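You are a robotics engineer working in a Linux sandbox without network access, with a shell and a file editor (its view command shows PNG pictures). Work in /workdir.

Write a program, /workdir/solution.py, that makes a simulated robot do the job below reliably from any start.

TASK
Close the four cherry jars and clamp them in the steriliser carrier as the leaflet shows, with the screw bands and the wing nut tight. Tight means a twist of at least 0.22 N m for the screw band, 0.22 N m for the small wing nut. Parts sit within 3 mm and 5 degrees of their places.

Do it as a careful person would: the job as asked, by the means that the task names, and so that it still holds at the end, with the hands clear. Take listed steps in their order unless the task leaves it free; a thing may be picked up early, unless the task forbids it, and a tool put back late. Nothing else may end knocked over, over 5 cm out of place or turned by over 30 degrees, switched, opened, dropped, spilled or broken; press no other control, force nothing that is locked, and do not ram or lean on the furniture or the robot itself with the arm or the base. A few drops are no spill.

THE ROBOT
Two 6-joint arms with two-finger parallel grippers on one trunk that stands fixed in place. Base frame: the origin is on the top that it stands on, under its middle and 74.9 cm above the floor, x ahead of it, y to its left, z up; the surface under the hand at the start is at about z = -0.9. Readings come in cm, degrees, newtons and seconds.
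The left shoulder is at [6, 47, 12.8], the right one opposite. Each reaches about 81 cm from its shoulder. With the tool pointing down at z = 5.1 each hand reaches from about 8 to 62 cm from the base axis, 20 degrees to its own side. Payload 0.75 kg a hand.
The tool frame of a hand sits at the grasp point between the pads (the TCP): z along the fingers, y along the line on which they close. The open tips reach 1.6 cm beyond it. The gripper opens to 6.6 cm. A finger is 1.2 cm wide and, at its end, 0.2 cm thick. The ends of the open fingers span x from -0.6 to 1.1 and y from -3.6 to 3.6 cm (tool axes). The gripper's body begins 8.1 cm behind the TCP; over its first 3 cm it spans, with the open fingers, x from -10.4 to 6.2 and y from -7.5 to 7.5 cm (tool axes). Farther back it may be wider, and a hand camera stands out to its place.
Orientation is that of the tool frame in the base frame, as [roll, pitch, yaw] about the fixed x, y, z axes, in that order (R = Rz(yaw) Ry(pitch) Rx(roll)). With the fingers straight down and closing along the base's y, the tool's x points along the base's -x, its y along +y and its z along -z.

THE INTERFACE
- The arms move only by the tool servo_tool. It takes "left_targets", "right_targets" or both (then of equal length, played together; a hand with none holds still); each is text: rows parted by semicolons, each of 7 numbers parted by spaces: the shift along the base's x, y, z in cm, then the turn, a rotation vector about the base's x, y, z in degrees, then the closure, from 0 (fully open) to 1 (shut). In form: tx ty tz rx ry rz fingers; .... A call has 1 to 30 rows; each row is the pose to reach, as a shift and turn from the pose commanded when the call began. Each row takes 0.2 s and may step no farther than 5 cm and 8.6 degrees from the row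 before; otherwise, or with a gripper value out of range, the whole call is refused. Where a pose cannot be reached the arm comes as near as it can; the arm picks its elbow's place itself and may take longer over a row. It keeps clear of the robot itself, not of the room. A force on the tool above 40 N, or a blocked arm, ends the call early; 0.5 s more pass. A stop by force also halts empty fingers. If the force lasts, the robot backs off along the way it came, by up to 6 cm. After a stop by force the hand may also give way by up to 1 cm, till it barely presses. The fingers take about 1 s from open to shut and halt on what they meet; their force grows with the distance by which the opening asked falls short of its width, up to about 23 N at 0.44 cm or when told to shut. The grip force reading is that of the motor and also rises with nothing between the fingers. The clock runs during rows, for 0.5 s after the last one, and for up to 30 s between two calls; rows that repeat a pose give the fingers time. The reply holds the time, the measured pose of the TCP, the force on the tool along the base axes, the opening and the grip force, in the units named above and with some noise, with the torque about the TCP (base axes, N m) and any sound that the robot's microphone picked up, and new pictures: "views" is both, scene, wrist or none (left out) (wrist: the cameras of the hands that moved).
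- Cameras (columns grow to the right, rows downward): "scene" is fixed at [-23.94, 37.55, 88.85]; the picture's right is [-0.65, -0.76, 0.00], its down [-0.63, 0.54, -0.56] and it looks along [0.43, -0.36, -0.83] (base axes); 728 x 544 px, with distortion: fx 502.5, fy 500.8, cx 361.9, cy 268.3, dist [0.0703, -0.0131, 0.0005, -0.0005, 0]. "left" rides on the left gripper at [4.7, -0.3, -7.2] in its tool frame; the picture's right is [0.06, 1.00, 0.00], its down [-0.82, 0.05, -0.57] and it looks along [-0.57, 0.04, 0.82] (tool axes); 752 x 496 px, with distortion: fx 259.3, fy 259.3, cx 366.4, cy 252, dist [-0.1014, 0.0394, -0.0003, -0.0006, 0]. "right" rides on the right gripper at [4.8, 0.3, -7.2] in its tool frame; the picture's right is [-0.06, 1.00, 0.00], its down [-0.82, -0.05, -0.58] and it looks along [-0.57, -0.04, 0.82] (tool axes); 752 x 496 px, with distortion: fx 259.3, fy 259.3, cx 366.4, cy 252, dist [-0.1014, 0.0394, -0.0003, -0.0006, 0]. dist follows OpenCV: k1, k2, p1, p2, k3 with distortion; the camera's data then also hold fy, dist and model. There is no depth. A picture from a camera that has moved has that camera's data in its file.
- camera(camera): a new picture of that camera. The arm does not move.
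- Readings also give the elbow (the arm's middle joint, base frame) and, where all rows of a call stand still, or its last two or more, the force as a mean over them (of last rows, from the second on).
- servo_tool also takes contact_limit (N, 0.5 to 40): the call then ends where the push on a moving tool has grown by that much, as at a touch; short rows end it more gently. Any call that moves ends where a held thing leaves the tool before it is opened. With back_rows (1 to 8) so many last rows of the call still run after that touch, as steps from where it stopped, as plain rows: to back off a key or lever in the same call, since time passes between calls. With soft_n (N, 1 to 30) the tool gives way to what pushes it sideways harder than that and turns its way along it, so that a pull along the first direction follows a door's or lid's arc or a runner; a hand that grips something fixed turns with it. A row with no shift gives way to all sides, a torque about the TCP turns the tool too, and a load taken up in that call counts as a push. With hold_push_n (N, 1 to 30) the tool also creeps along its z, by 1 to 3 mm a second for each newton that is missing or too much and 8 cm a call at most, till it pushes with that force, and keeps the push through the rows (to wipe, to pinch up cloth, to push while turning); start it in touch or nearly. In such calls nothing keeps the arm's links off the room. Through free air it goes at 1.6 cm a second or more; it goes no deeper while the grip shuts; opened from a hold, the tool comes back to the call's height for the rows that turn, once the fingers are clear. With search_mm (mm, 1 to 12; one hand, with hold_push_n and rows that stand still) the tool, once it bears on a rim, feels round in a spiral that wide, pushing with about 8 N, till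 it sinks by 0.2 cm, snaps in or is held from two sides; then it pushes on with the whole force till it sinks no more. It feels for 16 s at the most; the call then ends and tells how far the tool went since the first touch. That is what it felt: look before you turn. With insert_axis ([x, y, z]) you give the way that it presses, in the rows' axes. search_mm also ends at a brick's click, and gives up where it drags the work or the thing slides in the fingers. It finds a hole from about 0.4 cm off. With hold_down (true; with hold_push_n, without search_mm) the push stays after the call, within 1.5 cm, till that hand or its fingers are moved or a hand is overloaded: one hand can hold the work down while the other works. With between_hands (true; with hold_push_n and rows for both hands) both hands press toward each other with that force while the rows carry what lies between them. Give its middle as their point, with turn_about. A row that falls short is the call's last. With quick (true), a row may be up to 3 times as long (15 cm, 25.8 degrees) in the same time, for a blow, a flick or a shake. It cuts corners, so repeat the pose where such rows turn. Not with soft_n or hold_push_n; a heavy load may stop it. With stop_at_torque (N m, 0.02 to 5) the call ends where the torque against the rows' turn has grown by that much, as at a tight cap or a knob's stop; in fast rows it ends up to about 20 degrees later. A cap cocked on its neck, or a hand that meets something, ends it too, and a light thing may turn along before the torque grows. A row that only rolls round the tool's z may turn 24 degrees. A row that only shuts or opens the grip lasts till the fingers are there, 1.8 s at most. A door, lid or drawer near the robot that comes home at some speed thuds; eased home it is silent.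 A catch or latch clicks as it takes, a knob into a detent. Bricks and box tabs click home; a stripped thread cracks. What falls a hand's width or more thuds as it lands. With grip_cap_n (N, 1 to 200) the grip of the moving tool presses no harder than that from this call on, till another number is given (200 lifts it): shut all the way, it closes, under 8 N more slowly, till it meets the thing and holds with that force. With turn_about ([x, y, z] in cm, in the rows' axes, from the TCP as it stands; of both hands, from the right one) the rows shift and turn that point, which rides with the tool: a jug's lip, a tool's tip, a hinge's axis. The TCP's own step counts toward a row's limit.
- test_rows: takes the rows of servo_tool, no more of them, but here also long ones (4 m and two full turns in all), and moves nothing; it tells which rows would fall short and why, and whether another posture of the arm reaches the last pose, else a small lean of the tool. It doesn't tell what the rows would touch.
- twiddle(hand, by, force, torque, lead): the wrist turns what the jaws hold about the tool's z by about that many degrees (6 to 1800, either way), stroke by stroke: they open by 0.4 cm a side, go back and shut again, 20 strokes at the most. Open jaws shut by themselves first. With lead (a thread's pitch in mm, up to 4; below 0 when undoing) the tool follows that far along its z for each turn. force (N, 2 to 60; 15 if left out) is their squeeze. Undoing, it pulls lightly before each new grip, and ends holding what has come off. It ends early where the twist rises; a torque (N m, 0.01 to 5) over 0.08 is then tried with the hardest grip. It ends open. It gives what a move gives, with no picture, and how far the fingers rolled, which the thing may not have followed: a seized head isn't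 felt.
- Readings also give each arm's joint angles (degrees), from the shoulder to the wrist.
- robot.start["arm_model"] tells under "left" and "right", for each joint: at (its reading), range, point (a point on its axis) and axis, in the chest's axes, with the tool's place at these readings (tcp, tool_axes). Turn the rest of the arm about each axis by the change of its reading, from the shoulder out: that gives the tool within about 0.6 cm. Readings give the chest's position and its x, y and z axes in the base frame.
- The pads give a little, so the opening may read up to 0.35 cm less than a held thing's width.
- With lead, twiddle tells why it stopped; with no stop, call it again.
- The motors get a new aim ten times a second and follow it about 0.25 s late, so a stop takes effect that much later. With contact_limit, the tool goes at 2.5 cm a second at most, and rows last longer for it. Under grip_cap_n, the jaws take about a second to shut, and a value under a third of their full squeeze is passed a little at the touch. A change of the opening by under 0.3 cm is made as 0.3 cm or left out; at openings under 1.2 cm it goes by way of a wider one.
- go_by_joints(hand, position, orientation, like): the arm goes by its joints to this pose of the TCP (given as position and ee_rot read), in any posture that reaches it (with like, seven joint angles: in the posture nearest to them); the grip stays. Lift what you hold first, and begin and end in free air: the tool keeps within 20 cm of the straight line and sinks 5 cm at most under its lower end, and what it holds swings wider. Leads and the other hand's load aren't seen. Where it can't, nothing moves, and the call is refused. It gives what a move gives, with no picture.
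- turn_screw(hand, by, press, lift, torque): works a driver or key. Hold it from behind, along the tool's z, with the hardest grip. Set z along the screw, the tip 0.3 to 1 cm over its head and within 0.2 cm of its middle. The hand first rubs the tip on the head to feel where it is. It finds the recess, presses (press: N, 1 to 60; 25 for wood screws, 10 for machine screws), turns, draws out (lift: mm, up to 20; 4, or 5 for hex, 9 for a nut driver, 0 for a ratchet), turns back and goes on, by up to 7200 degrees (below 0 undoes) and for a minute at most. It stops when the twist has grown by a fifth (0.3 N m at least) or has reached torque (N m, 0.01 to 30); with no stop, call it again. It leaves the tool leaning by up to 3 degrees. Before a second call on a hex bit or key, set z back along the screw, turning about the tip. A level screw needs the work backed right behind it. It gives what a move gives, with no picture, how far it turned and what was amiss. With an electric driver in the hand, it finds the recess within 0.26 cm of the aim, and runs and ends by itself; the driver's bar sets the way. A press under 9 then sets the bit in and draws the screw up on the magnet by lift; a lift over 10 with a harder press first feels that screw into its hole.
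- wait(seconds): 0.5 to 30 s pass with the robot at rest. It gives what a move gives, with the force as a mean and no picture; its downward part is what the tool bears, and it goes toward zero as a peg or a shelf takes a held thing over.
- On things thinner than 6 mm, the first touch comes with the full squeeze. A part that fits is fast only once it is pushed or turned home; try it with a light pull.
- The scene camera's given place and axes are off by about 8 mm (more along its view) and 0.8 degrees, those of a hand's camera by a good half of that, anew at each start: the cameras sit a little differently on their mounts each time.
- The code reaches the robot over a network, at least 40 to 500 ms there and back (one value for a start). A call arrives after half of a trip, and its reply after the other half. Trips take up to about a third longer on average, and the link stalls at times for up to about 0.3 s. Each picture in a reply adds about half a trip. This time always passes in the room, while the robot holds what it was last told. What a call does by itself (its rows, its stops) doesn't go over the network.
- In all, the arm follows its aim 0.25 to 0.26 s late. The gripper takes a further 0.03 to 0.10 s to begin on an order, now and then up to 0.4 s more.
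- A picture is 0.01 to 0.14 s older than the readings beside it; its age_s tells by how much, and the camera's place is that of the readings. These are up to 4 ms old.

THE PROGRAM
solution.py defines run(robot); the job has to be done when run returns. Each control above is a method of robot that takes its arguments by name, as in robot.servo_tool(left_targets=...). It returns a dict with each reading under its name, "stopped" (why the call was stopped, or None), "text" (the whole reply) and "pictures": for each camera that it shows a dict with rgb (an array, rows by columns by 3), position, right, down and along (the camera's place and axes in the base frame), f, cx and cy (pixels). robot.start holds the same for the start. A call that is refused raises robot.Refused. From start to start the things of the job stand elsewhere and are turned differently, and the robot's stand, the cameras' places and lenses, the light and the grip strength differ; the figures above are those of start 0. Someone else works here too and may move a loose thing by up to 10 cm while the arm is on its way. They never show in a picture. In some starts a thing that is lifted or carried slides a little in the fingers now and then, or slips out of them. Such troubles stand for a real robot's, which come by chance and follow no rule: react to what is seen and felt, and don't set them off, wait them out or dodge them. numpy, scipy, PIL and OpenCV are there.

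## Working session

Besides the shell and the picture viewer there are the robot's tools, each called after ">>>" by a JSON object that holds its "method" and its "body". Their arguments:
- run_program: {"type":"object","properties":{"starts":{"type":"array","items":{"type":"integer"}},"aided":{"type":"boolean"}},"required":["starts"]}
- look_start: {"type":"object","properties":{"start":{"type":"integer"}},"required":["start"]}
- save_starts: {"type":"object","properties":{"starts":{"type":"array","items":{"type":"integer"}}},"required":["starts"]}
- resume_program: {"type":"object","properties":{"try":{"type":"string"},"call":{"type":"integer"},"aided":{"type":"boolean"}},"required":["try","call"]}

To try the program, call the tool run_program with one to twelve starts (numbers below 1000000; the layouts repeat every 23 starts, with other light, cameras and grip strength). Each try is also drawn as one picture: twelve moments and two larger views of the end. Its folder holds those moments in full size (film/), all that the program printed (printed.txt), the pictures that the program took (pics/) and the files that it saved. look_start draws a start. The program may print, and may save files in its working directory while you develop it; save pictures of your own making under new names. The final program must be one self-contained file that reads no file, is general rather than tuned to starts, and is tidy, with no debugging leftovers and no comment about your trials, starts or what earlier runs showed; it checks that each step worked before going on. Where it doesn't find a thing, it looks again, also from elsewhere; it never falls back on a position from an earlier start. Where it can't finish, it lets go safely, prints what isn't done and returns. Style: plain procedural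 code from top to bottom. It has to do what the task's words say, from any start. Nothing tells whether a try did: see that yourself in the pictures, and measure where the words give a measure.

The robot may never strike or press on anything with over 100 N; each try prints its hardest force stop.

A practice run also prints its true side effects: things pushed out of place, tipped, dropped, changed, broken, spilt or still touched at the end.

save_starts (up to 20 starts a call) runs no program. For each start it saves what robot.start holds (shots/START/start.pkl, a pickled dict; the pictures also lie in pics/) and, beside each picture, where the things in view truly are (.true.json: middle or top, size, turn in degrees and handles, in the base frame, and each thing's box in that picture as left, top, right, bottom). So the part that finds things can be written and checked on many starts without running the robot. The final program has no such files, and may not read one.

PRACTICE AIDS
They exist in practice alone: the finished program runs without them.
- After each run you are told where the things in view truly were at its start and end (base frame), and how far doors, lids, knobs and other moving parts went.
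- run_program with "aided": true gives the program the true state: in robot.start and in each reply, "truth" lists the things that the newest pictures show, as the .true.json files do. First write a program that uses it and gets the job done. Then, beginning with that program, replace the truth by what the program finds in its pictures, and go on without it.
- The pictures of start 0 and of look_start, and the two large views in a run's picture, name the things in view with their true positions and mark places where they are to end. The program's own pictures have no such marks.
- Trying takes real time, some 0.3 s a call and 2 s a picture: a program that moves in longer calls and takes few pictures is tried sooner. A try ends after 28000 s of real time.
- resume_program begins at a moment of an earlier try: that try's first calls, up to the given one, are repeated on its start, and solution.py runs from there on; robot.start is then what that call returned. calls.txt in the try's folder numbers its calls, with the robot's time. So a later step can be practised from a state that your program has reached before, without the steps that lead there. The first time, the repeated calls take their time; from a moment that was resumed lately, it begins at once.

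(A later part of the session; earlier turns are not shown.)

>>> {"method": "run_program", "body": {"starts": [1,9,11,14,15,16,17,18,19,20,21,22], "aided": true}}

```text
start 1: the program ran to its end; ended at 1866 s after 1113 calls; force stops 0; side effects: none; picture: runs/029_start1/film.png
truly, at the start (base frame, cm): small cherry jar middle [43.1, 3.7, 3.1], turned -80.0 degrees; glass stopper middle [13.5, -10.2, 0.4], turned 57.0 degrees; small cherry jar middle [9.0, 26.5, 3.1], turned 171.0 degrees; glass stopper middle [10.0, -21.4, 0.4], turned 178.0 degrees; small cherry jar middle [-3.8, 30.2, 3.1], turned -119.0 degrees; glass stopper middle [43.2, -6.3, 0.4], turned -124.0 degrees; small cherry jar middle [25.6, 35.5, 3.1], turned -57.0 degrees; glass stopper middle [34.1, -29.2, 0.4], turned -107.0 degrees; hold-down cross middle [45.0, 21.7, 0.6], turned -90.0 degrees; screw band middle [17.2, -37.1, 0.3], turned 7.0 degrees; screw band middle [32.4, -8.8, 0.3], turned 83.0 degrees; screw band middle [24.0, -11.5, 0.3], turned -11.0 degrees; screw band middle [33.1, -20.4, 0.3], turned -3.0 degrees; small wing nut middle [20.9, 21.8, 0.4], turned -151.0 degrees; steriliser carrier middle [24.0, 6.2, 5.7], turned -85.0 degrees; leaflet middle [68.4, 6.8, 12.7], turned -80.0 degrees
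truly, at the end (base frame, cm): small cherry jar middle [27.8, 10.9, 3.9], turned 163.0 degrees; glass stopper middle [27.7, 11.0, 7.8], turned 77.0 degrees; small cherry jar middle [19.3, 10.2, 3.9], turned 153.0 degrees; glass stopper middle [19.4, 10.1, 7.8], turned -36.0 degrees; small cherry jar middle [28.6, 2.4, 3.9], turned -7.0 degrees; glass stopper middle [20.1, 1.6, 7.8], turned -128.0 degrees; small cherry jar middle [20.1, 1.6, 3.9], turned -135.0 degrees; glass stopper middle [28.5, 2.4, 7.8], turned -55.0 degrees; hold-down cross middle [23.9, 6.3, 9.9], turned -130.0 degrees; screw band middle [19.3, 10.2, 7.3], turned 32.0 degrees; screw band middle [20.1, 1.6, 7.3], turned -104.0 degrees; screw band middle [27.8, 10.9, 7.3], turned 118.0 degrees; screw band middle [28.6, 2.4, 7.3], turned 106.0 degrees; small wing nut middle [24.0, 6.3, 11.9], turned -172.0 degrees
Done: the jars are closed and clamped.

start 9: the program ran to its end; ended at 1655 s after 1037 calls; force stops 0; side effects: none; picture: runs/029_start9/film.png
truly, at the start (base frame, cm): small cherry jar middle [28.2, 22.2, 3.2], turned -22.0 degrees; glass stopper middle [47.1, -9.8, 0.5], turned 161.0 degrees; small cherry jar middle [38.6, 51.9, 3.2], turned 20.0 degrees; glass stopper middle [52.7, -1.8, 0.5], turned 172.0 degrees; small cherry jar middle [12.3, 25.6, 3.2], turned 71.0 degrees; glass stopper middle [44.6, 3.8, 0.5], turned -168.0 degrees; small cherry jar middle [20.5, 31.2, 3.2], turned 93.0 degrees; glass stopper middle [33.3, -10.6, 0.5], turned -133.0 degrees; hold-down cross middle [43.5, 32.4, 0.7], turned 69.0 degrees; screw band middle [3.2, -16.2, 0.4], turned 141.0 degrees; screw band middle [31.2, -28.7, 0.4], turned -71.0 degrees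; screw band middle [55.2, 6.8, 0.4], turned -154.0 degrees; screw band middle [43.0, -26.8, 0.4], turned -30.0 degrees; small wing nut middle [29.1, 48.2, 0.5], turned 4.0 degrees; steriliser carrier middle [30.4, 7.3, 5.8], turned -89.0 degrees; leaflet middle [72.9, 9.0, 12.8], turned -93.0 degrees
truly, at the end (base frame, cm): small cherry jar middle [26.0, 11.5, 4.0], turned -53.0 degrees; glass stopper middle [34.5, 3.3, 7.9], turned -159.0 degrees; small cherry jar middle [34.4, 11.7, 4.0], turned -15.0 degrees; glass stopper middle [26.0, 11.5, 7.9], turned 139.0 degrees; small cherry jar middle [34.6, 3.3, 4.0], turned 27.0 degrees; glass stopper middle [34.4, 11.7, 7.9], turned 123.0 degrees; small cherry jar middle [26.2, 3.0, 4.0], turned 20.0 degrees; glass stopper middle [26.2, 3.0, 7.9], turned -147.0 degrees; hold-down cross middle [30.3, 7.3, 10.0], turned -44.0 degrees; screw band middle [26.0, 11.5, 7.4], turned -19.0 degrees; screw band middle [26.2, 3.0, 7.4], turned 104.0 degrees; screw band middle [34.4, 11.7, 7.4], turned -77.0 degrees; screw band middle [34.6, 3.3, 7.4], turned 179.0 degrees; small wing nut middle [30.4, 7.3, 12.0], turned 23.0 degrees; steriliser carrier middle [30.4, 7.3, 5.8], turned -89.0 degrees
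Done: the jars are closed and clamped.

start 11: the program ran to its end; ended at 1461 s after 934 calls; force stops 0; side effects: none; picture: runs/029_start11/film.png
truly, at the start (base frame, cm): small cherry jar middle [41.8, 42.4, 3.3], turned 74.0 degrees; glass stopper middle [49.8, -7.8, 0.6], turned 2.0 degrees; small cherry jar middle [26.6, 27.3, 3.3], turned 96.0 degrees; glass stopper middle [13.3, -27.5, 0.6], turned -100.0 degrees; small cherry jar middle [27.6, 19.0, 3.3], turned -94.0 degrees; glass stopper middle [43.1, 4.9, 0.6], turned 20.0 degrees; small cherry jar middle [16.4, 22.0, 3.3], turned -92.0 degrees; glass stopper middle [44.8, -30.3, 0.6], turned 136.0 degrees; hold-down cross middle [48.2, 20.5, 0.8], turned -1.0 degrees; screw band middle [36.7, -41.4, 0.5], turned 110.0 degrees; screw band middle [26.1, -16.7, 0.5], turned 12.0 degrees; screw band middle [37.6, -13.5, 0.5], turned 44.0 degrees; screw band middle [12.8, -4.9, 0.5], turned 64.0 degrees; small wing nut middle [17.5, 39.0, 0.6], turned -56.0 degrees; steriliser carrier middle [27.8, 2.7, 5.9], turned -88.0 degrees; leaflet middle [72.4, -6.0, 12.9], turned -80.0 degrees
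truly, at the end (base frame, cm): small cherry jar middle [23.7, -1.7, 4.1], turned -42.0 degrees; glass stopper middle [23.3, 6.8, 8.0], turned 53.0 degrees; small cherry jar middle [31.9, 7.1, 4.1], turned 115.0 degrees; glass stopper middle [23.7, -1.7, 8.0], turned -126.0 degrees; small cherry jar middle [23.3, 6.8, 4.1], turned -120.0 degrees; glass stopper middle [32.0, 7.1, 8.0], turned -53.0 degrees; small cherry jar middle [32.1, -1.4, 4.1], turned 45.0 degrees; glass stopper middle [32.2, -1.5, 8.0], turned 139.0 degrees; hold-down cross middle [27.7, 2.8, 10.1], turned -43.0 degrees; screw band middle [23.7, -1.7, 7.5], turned -40.0 degrees; screw band middle [32.1, -1.4, 7.5], turned 71.0 degrees; screw band middle [23.3, 6.8, 7.5], turned -106.0 degrees; screw band middle [31.9, 7.1, 7.5], turned -177.0 degrees; small wing nut middle [17.5, 39.0, 0.6], turned -56.0 degrees
Not done, as a nut could not be put in its place. Still to be fitted: 1 x nut

start 14: the program ran to its end; ended at 1692 s after 1003 calls; force stops 0; side effects: none; picture: runs/029_start14/film.png
truly, at the start (base frame, cm): small cherry jar middle [45.4, 16.3, 3.0], turned -165.0 degrees; glass stopper middle [15.1, -7.3, 0.3], turned -27.0 degrees; small cherry jar middle [20.2, 47.6, 3.0], turned -70.0 degrees; glass stopper middle [4.8, -25.2, 0.3], turned 161.0 degrees; small cherry jar middle [34.2, 39.8, 3.0], turned 109.0 degrees; glass stopper middle [51.8, -6.1, 0.3], turned -51.0 degrees; small cherry jar middle [32.3, 30.7, 3.0], turned -85.0 degrees; glass stopper middle [36.6, -19.5, 0.3], turned -4.0 degrees; hold-down cross middle [52.2, 33.6, 0.5], turned 90.0 degrees; screw band middle [28.0, -25.4, 0.2], turned -80.0 degrees; screw band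 middle [19.2, -17.2, 0.2], turned 115.0 degrees; screw band middle [47.7, 5.2, 0.2], turned 61.0 degrees; screw band middle [33.1, -5.1, 0.2], turned -97.0 degrees; small wing nut middle [16.3, 23.9, 0.3], turned -65.0 degrees; steriliser carrier middle [29.5, 10.1, 5.7], turned -92.0 degrees; leaflet middle [73.9, 15.7, 12.6], turned -99.0 degrees
truly, at the end (base frame, cm): small cherry jar middle [33.8, 14.4, 3.8], turned -175.0 degrees; glass stopper middle [25.4, 14.6, 7.7], turned -49.0 degrees; small cherry jar middle [33.4, 5.9, 3.8], turned -142.0 degrees; glass stopper middle [25.1, 6.3, 7.7], turned 115.0 degrees; small cherry jar middle [25.3, 14.7, 3.8], turned 29.0 degrees; glass stopper middle [33.8, 14.4, 7.7], turned -139.0 degrees; small cherry jar middle [25.0, 6.3, 3.8], turned -175.0 degrees; glass stopper middle [33.4, 6.0, 7.7], turned 14.0 degrees; hold-down cross middle [29.4, 10.3, 9.8], turned 44.0 degrees; screw band middle [33.4, 5.9, 7.2], turned 146.0 degrees; screw band middle [25.0, 6.3, 7.2], turned -99.0 degrees; screw band middle [25.3, 14.7, 7.2], turned -173.0 degrees; screw band middle [33.8, 14.4, 7.2], turned 94.0 degrees; small wing nut middle [29.4, 10.3, 11.8], turned 16.0 degrees; steriliser carrier middle [29.4, 10.3, 5.7], turned -92.0 degrees
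Done: the jars are closed and clamped.

start 15: the program ran to its end; ended at 1843 s after 1130 calls; force stops 0; side effects: none; picture: runs/029_start15/film.png
truly, at the start (base frame, cm): small cherry jar middle [49.4, 2.2, 3.4], turned 7.0 degrees; glass stopper middle [46.0, -8.0, 0.8], turned -74.0 degrees; small cherry jar middle [12.2, 15.3, 3.4], turned -137.0 degrees; glass stopper middle [3.0, -30.2, 0.8], turned -132.0 degrees; small cherry jar middle [7.6, 31.3, 3.4], turned 164.0 degrees; glass stopper middle [51.4, -15.8, 0.8], turned -167.0 degrees; small cherry jar middle [20.4, 25.5, 3.4], turned -18.0 degrees; glass stopper middle [34.9, -21.3, 0.8], turned 119.0 degrees; hold-down cross middle [49.8, 18.6, 0.9], turned -120.0 degrees; screw band middle [24.5, -36.4, 0.7], turned -91.0 degrees; screw band middle [38.8, -36.5, 0.7], turned -14.0 degrees; screw band middle [20.9, -17.9, 0.7], turned 71.0 degrees; screw band middle [49.9, -23.8, 0.7], turned 78.0 degrees; small wing nut middle [35.5, 29.6, 0.7], turned -133.0 degrees; steriliser carrier middle [27.6, -2.6, 6.1], turned -91.0 degrees; leaflet middle [74.5, -5.4, 13.1], turned -92.0 degrees
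truly, at the end (base frame, cm): small cherry jar middle [31.6, -7.1, 4.2], turned 59.0 degrees; glass stopper middle [31.6, -7.1, 8.2], turned -58.0 degrees; small cherry jar middle [31.8, 1.4, 4.2], turned -82.0 degrees; glass stopper middle [23.3, 1.7, 8.2], turned -172.0 degrees; small cherry jar middle [23.1, -6.8, 4.2], turned -96.0 degrees; glass stopper middle [23.1, -6.8, 8.2], turned -158.0 degrees; small cherry jar middle [23.3, 1.6, 4.2], turned -47.0 degrees; glass stopper middle [31.7, 1.3, 8.2], turned 114.0 degrees; hold-down cross middle [27.5, -2.6, 10.2], turned -136.0 degrees; screw band middle [23.1, -6.8, 7.7], turned 93.0 degrees; screw band middle [23.3, 1.6, 7.7], turned -154.0 degrees; screw band middle [31.6, -7.1, 7.7], turned -143.0 degrees; screw band middle [31.8, 1.4, 7.7], turned -110.0 degrees; small wing nut middle [27.5, -2.7, 12.2], turned -167.0 degrees
Done: the jars are closed and clamped.

start 16: the program ran to its end; ended at 1758 s after 1041 calls; force stops 0; side effects: none; picture: runs/029_start16/film.png
truly, at the start (base frame, cm): small cherry jar middle [23.6, 15.2, 3.0], turned -86.0 degrees; glass stopper middle [21.5, -39.9, 0.4], turned -1.0 degrees; small cherry jar middle [6.7, 8.9, 3.0], turned 39.0 degrees; glass stopper middle [32.1, -20.2, 0.4], turned 130.0 degrees; small cherry jar middle [53.1, 21.0, 3.0], turned -16.0 degrees; glass stopper middle [23.6, -21.4, 0.4], turned 168.0 degrees; small cherry jar middle [22.7, 24.7, 3.0], turned -150.0 degrees; glass stopper middle [31.3, -31.0, 0.4], turned 38.0 degrees; hold-down cross middle [36.4, 19.7, 0.5], turned 85.0 degrees; screw band middle [12.0, -28.3, 0.3], turned -153.0 degrees; screw band middle [11.4, -12.5, 0.3], turned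 -81.0 degrees; screw band middle [45.6, -10.1, 0.3], turned -114.0 degrees; screw band middle [51.1, -22.8, 0.3], turned -104.0 degrees; small wing nut middle [14.0, 20.3, 0.3], turned 72.0 degrees; steriliser carrier middle [28.4, -3.2, 5.7], turned -94.0 degrees; leaflet middle [72.2, 4.6, 12.7], turned -89.0 degrees
truly, at the end (base frame, cm): small cherry jar middle [23.8, -7.4, 3.8], turned -140.0 degrees; glass stopper middle [32.2, -8.0, 7.8], turned 20.0 degrees; small cherry jar middle [32.2, -8.0, 3.8], turned -27.0 degrees; glass stopper middle [24.5, 1.0, 7.8], turned 139.0 degrees; small cherry jar middle [32.8, 0.4, 3.8], turned -17.0 degrees; glass stopper middle [32.7, 0.4, 7.8], turned 137.0 degrees; small cherry jar middle [24.4, 1.0, 3.8], turned 161.0 degrees; glass stopper middle [23.8, -7.4, 7.8], turned 63.0 degrees; hold-down cross middle [28.3, -3.4, 9.8], turned 131.0 degrees; screw band middle [24.4, 1.0, 7.3], turned 4.0 degrees; screw band middle [23.8, -7.4, 7.3], turned 75.0 degrees; screw band middle [32.2, -8.0, 7.3], turned -18.0 degrees; screw band middle [32.8, 0.4, 7.3], turned 56.0 degrees; small wing nut middle [28.3, -3.4, 11.8], turned -163.0 degrees
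Done: the jars are closed and clamped.

start 17: the program ran to its end; ended at 1583 s after 1124 calls; force stops 0; side effects: none; picture: runs/029_start17/film.png
truly, at the start (base frame, cm): small cherry jar middle [52.7, 24.2, 2.9], turned 151.0 degrees; glass stopper middle [14.4, -6.8, 0.3], turned 75.0 degrees; small cherry jar middle [22.4, 23.8, 2.9], turned -9.0 degrees; glass stopper middle [17.9, -14.7, 0.3], turned -80.0 degrees; small cherry jar middle [36.1, 24.5, 2.9], turned -166.0 degrees; glass stopper middle [37.4, -31.5, 0.3], turned -55.0 degrees; small cherry jar middle [7.5, 21.5, 2.9], turned -152.0 degrees; glass stopper middle [7.9, -24.9, 0.3], turned -178.0 degrees; hold-down cross middle [50.0, 4.4, 0.4], turned 173.0 degrees; screw band middle [21.0, -31.7, 0.1], turned 172.0 degrees; screw band middle [47.3, -35.1, 0.1], turned 127.0 degrees; screw band middle [51.3, -13.6, 0.1], turned 164.0 degrees; screw band middle [32.8, -15.6, 0.1], turned -9.0 degrees; small wing nut middle [15.6, 32.1, 0.2], turned -85.0 degrees; steriliser carrier middle [28.8, 0.7, 5.6], turned -87.0 degrees; leaflet middle [70.9, 4.6, 12.6], turned -88.0 degrees
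truly, at the end (base frame, cm): small cherry jar middle [24.8, -3.8, 3.7], turned 63.0 degrees; glass stopper middle [32.7, 5.1, 7.7], turned 77.0 degrees; small cherry jar middle [32.7, 5.1, 3.7], turned 9.0 degrees; glass stopper middle [24.3, 4.7, 7.7], turned -162.0 degrees; small cherry jar middle [33.3, -3.4, 3.7], turned -36.0 degrees; glass stopper middle [33.3, -3.5, 7.7], turned -31.0 degrees; small cherry jar middle [24.3, 4.7, 3.7], turned 157.0 degrees; glass stopper middle [24.8, -3.8, 7.7], turned 123.0 degrees; hold-down cross middle [28.8, 0.8, 9.7], turned 140.0 degrees; screw band middle [24.3, 4.7, 7.2], turned -32.0 degrees; screw band middle [24.8, -3.8, 7.2], turned -39.0 degrees; screw band middle [32.7, 5.1, 7.2], turned -48.0 degrees; screw band middle [33.3, -3.4, 7.2], turned 87.0 degrees; small wing nut middle [28.8, 0.7, 11.7], turned -59.0 degrees
Done: the jars are closed and clamped.

start 18: the program ran to its end; ended at 1944 s after 1216 calls; force stops 0; side effects: none; picture: runs/029_start18/film.png
truly, at the start (base frame, cm): small cherry jar middle [32.3, 21.2, 2.9], turned -171.0 degrees; glass stopper middle [10.9, -2.4, 0.2], turned -101.0 degrees; small cherry jar middle [9.4, 12.7, 2.9], turned 117.0 degrees; glass stopper middle [36.4, -17.3, 0.2], turned 119.0 degrees; small cherry jar middle [36.8, 50.5, 2.9], turned 142.0 degrees; glass stopper middle [54.4, 15.6, 0.2], turned -144.0 degrees; small cherry jar middle [18.2, 34.7, 2.9], turned 23.0 degrees; glass stopper middle [54.7, -20.9, 0.2], turned -176.0 degrees; hold-down cross middle [49.5, 37.1, 0.4], turned -91.0 degrees; screw band middle [26.8, -23.2, 0.1], turned 90.0 degrees; screw band middle [28.7, -37.5, 0.1], turned -74.0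 degrees; screw band middle [13.8, -17.2, 0.1], turned -7.0 degrees; screw band middle [47.0, -13.0, 0.1], turned -2.0 degrees; small wing nut middle [23.5, 49.8, 0.2], turned 71.0 degrees; steriliser carrier middle [31.6, 4.5, 5.5], turned -91.0 degrees; leaflet middle [73.5, 6.6, 12.5], turned -91.0 degrees
truly, at the end (base frame, cm): small cherry jar middle [27.4, 8.9, 3.6], turned 147.0 degrees; glass stopper middle [36.0, 8.7, 7.6], turned -109.0 degrees; small cherry jar middle [36.0, 8.7, 3.6], turned 140.0 degrees; glass stopper middle [35.7, 0.1, 7.6], turned 122.0 degrees; small cherry jar middle [27.2, 0.4, 3.6], turned -26.0 degrees; glass stopper middle [27.4, 9.0, 7.6], turned 157.0 degrees; small cherry jar middle [35.7, 0.1, 3.6], turned -62.0 degrees; glass stopper middle [27.1, 0.4, 7.6], turned 151.0 degrees; hold-down cross middle [31.5, 4.5, 9.6], turned -136.0 degrees; screw band middle [35.7, 0.1, 7.1], turned 179.0 degrees; screw band middle [27.2, 0.4, 7.1], turned 88.0 degrees; screw band middle [36.0, 8.7, 7.1], turned 89.0 degrees; screw band middle [27.4, 8.9, 7.1], turned -158.0 degrees; small wing nut middle [31.6, 4.6, 11.6], turned 76.0 degrees
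Done: the jars are closed and clamped.

start 19: the program ran to its end; ended at 1581 s after 1067 calls; force stops 0; side effects: none; picture: runs/029_start19/film.png
truly, at the start (base frame, cm): small cherry jar middle [15.3, 7.7, 3.4], turned -74.0 degrees; glass stopper middle [51.4, 7.7, 0.7], turned 102.0 degrees; small cherry jar middle [14.9, 21.4, 3.4], turned 9.0 degrees; glass stopper middle [41.0, -25.0, 0.7], turned 1.0 degrees; small cherry jar middle [40.0, 16.3, 3.4], turned -87.0 degrees; glass stopper middle [29.4, -28.7, 0.7], turned -45.0 degrees; small cherry jar middle [31.9, 26.3, 3.4], turned -88.0 degrees; glass stopper middle [16.2, -20.6, 0.7], turned -87.0 degrees; hold-down cross middle [48.5, 32.1, 0.9], turned 66.0 degrees; screw band middle [38.8, -34.0, 0.6], turned 164.0 degrees; screw band middle [51.3, -5.4, 0.6], turned -146.0 degrees; screw band middle [51.5, -24.8, 0.6], turned -44.0 degrees; screw band middle [37.1, -16.0, 0.6], turned 85.0 degrees; small wing nut middle [25.8, 14.4, 0.7], turned -73.0 degrees; steriliser carrier middle [32.3, -1.0, 6.1], turned -84.0 degrees; leaflet middle [70.8, -5.1, 13.0], turned -93.0 degrees
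truly, at the end (base frame, cm): small cherry jar middle [36.7, -5.1, 4.2], turned -90.0 degrees; glass stopper middle [36.1, 3.5, 8.1], turned 37.0 degrees; small cherry jar middle [36.0, 3.5, 4.2], turned 63.0 degrees; glass stopper middle [36.7, -5.1, 8.1], turned 26.0 degrees; small cherry jar middle [28.3, -5.8, 4.2], turned -30.0 degrees; glass stopper middle [28.3, -5.9, 8.1], turned -62.0 degrees; small cherry jar middle [27.5, 2.7, 4.2], turned -145.0 degrees; glass stopper middle [27.5, 2.6, 8.1], turned -86.0 degrees; hold-down cross middle [32.1, -1.2, 9.5], turned -69.0 degrees; screw band middle [27.5, 2.7, 7.6], turned 40.0 degrees; screw band middle [36.0, 3.5, 7.6], turned -8.0 degrees; screw band middle [28.3, -5.8, 7.6], turned 98.0 degrees; screw band middle [36.7, -5.1, 7.6], turned -72.0 degrees; small wing nut middle [32.2, -1.2, 12.2], turned -52.0 degrees
Not done, as the nut has come off its thread. Still to be fitted: 1 x nut

start 20: the program ran to its end; ended at 1754 s after 1129 calls; force stops 0; side effects: none; picture: runs/029_start20/film.png
truly, at the start (base frame, cm): small cherry jar middle [10.8, 25.6, 3.1], turned -149.0 degrees; glass stopper middle [13.0, -8.2, 0.5], turned -49.0 degrees; small cherry jar middle [37.9, 46.0, 3.1], turned 18.0 degrees; glass stopper middle [49.6, -22.9, 0.5], turned 158.0 degrees; small cherry jar middle [38.1, 29.5, 3.1], turned -122.0 degrees; glass stopper middle [46.1, -7.7, 0.5], turned 58.0 degrees; small cherry jar middle [17.3, 35.4, 3.1], turned 42.0 degrees; glass stopper middle [37.0, -14.3, 0.5], turned 118.0 degrees; hold-down cross middle [59.4, 26.4, 0.6], turned 80.0 degrees; screw band middle [36.5, -36.9, 0.4], turned -104.0 degrees; screw band middle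 [38.2, -25.7, 0.4], turned -114.0 degrees; screw band middle [51.2, 8.1, 0.4], turned 86.0 degrees; screw band middle [24.4, -28.2, 0.4], turned 22.0 degrees; small wing nut middle [12.6, 2.3, 0.4], turned 2.0 degrees; steriliser carrier middle [31.2, 5.8, 5.8], turned -93.0 degrees
truly, at the end (base frame, cm): small cherry jar middle [26.7, 2.0, 3.9], turned -58.0 degrees; glass stopper middle [35.5, 9.8, 7.9], turned -105.0 degrees; small cherry jar middle [35.1, 1.5, 3.9], turned -96.0 degrees; glass stopper middle [27.2, 10.4, 7.9], turned 136.0 degrees; glass stopper middle [26.8, 2.0, 7.9], turned 42.0 degrees; small cherry jar middle [35.6, 9.9, 3.9], turned -95.0 degrees; glass stopper middle [35.0, 1.5, 7.9], turned 138.0 degrees; hold-down cross middle [31.2, 5.8, 9.9], turned 42.0 degrees; screw band middle [35.1, 1.5, 7.4], turned 117.0 degrees; screw band middle [26.7, 2.0, 7.4], turned 63.0 degrees; screw band middle [35.6, 9.9, 7.4], turned 175.0 degrees; screw band middle [27.2, 10.3, 7.4], turned 146.0 degrees; small wing nut middle [31.2, 5.9, 11.9], turned -46.0 degrees
Done: the jars are closed and clamped.

start 21: the program ran to its end; ended at 666 s after 362 calls; force stops 0; side effects: none; picture: runs/029_start21/film.png
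truly, at the start (base frame, cm): small cherry jar middle [17.7, 18.8, 2.8], turned -151.0 degrees; glass stopper middle [33.6, -43.7, 0.2], turned -45.0 degrees; small cherry jar middle [16.0, 29.4, 2.8], turned -134.0 degrees; glass stopper middle [27.6, -24.3, 0.2], turned 104.0 degrees; small cherry jar middle [33.0, 13.8, 2.8], turned 118.0 degrees; glass stopper middle [42.2, -31.7, 0.2], turned -125.0 degrees; small cherry jar middle [29.0, 23.5, 2.8], turned -110.0 degrees; glass stopper middle [52.2, -10.5, 0.2], turned -67.0 degrees; hold-down cross middle [48.9, 18.3, 0.3], turned -121.0 degrees; screw band middle [24.3, -40.9, 0.0], turned 122.0 degrees; screw band middle [10.3, -11.7, 0.0], turned -11.0 degrees; screw band middle [51.3, 0.5, 0.0], turned 62.0 degrees; screw band middle [6.7, -29.8, 0.0], turned -68.0 degrees; small wing nut middle [38.7, 38.7, 0.1], turned -68.0 degrees
truly, at the end (base frame, cm): small cherry jar middle [33.7, -6.9, 4.1], turned 175.0 degrees; glass stopper middle [33.6, -43.7, 0.2], turned -45.0 degrees; small cherry jar middle [33.1, 0.2, 3.6], turned -78.0 degrees; glass stopper middle [27.6, -24.3, 0.2], turned 104.0 degrees; small cherry jar middle [24.1, -7.6, 3.6], turned -110.0 degrees; glass stopper middle [42.2, -31.7, 0.2], turned -125.0 degrees; small cherry jar middle [24.8, 0.7, 3.6], turned -129.0 degrees; glass stopper middle [52.2, -10.5, 0.2], turned -67.0 degrees; hold-down cross middle [48.9, 18.3, 0.3], turned -121.0 degrees; screw band middle [24.3, -40.9, 0.0], turned 122.0 degrees; screw band middle [10.3, -11.7, 0.0], turned -11.0 degrees; screw band middle [51.3, 0.5, 0.0], turned 62.0 degrees; screw band middle [6.7, -29.8, 0.0], turned -68.0 degrees; small wing nut middle [38.7, 38.7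, 0.1], turned -68.0 degrees
Not done, as a jar could not be put in its place. Still to be fitted: 1 x jar, 4 x stopper, 4 x band, 1 x cross, 1 x nut

start 22: the program ran to its end; ended at 1497 s after 1070 calls; force stops 0; side effects: none; picture: runs/029_start22/film.png
truly, at the start (base frame, cm): small cherry jar middle [42.2, 7.4, 3.1], turned -162.0 degrees; glass stopper middle [45.8, -17.6, 0.4], turned -4.0 degrees; small cherry jar middle [21.6, 30.0, 3.1], turned 60.0 degrees; glass stopper middle [36.9, -12.9, 0.4], turned 106.0 degrees; small cherry jar middle [37.4, 21.5, 3.1], turned -121.0 degrees; glass stopper middle [17.1, -12.6, 0.4], turned 119.0 degrees; small cherry jar middle [36.5, 31.0, 3.1], turned -62.0 degrees; glass stopper middle [28.0, -10.9, 0.4], turned 82.0 degrees; hold-down cross middle [56.2, 29.0, 0.6], turned 66.0 degrees; screw band middle [18.6, -22.4, 0.3], turned 49.0 degrees; screw band middle [2.1, -17.4, 0.3], turned 7.0 degrees; screw band middle [46.1, -4.8, 0.3], turned -42.0 degrees; screw band middle [30.6, -20.3, 0.3], turned -7.0 degrees; small wing nut middle [6.1, 11.8, 0.4], turned -92.0 degrees; steriliser carrier middle [26.9, 5.7, 5.8], turned -95.0 degrees; leaflet middle [64.3, -5.0, 12.7], turned -99.0 degrees
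truly, at the end (base frame, cm): small cherry jar middle [31.5, 9.6, 3.9], turned -164.0 degrees; glass stopper middle [23.0, 10.3, 7.8], turned 18.0 degrees; small cherry jar middle [30.7, 1.0, 3.9], turned -161.0 degrees; glass stopper middle [30.7, 1.0, 7.8], turned 108.0 degrees; small cherry jar middle [22.3, 1.8, 3.9], turned 153.0 degrees; glass stopper middle [31.4, 9.6, 7.8], turned 69.0 degrees; small cherry jar middle [23.0, 10.4, 3.9], turned -146.0 degrees; glass stopper middle [22.3, 1.9, 7.8], turned 56.0 degrees; hold-down cross middle [26.9, 5.7, 9.9], turned -50.0 degrees; screw band middle [30.7, 1.0, 7.3], turned -116.0 degrees; screw band middle [22.3, 1.8, 7.3], turned 112.0 degrees; screw band middle [31.5, 9.6, 7.3], turned 91.0 degrees; screw band middle [23.0, 10.4, 7.3], turned 176.0 degrees; small wing nut middle [26.9, 5.7, 11.9], turned -170.0 degrees
Done: the jars are closed and clamped.
```

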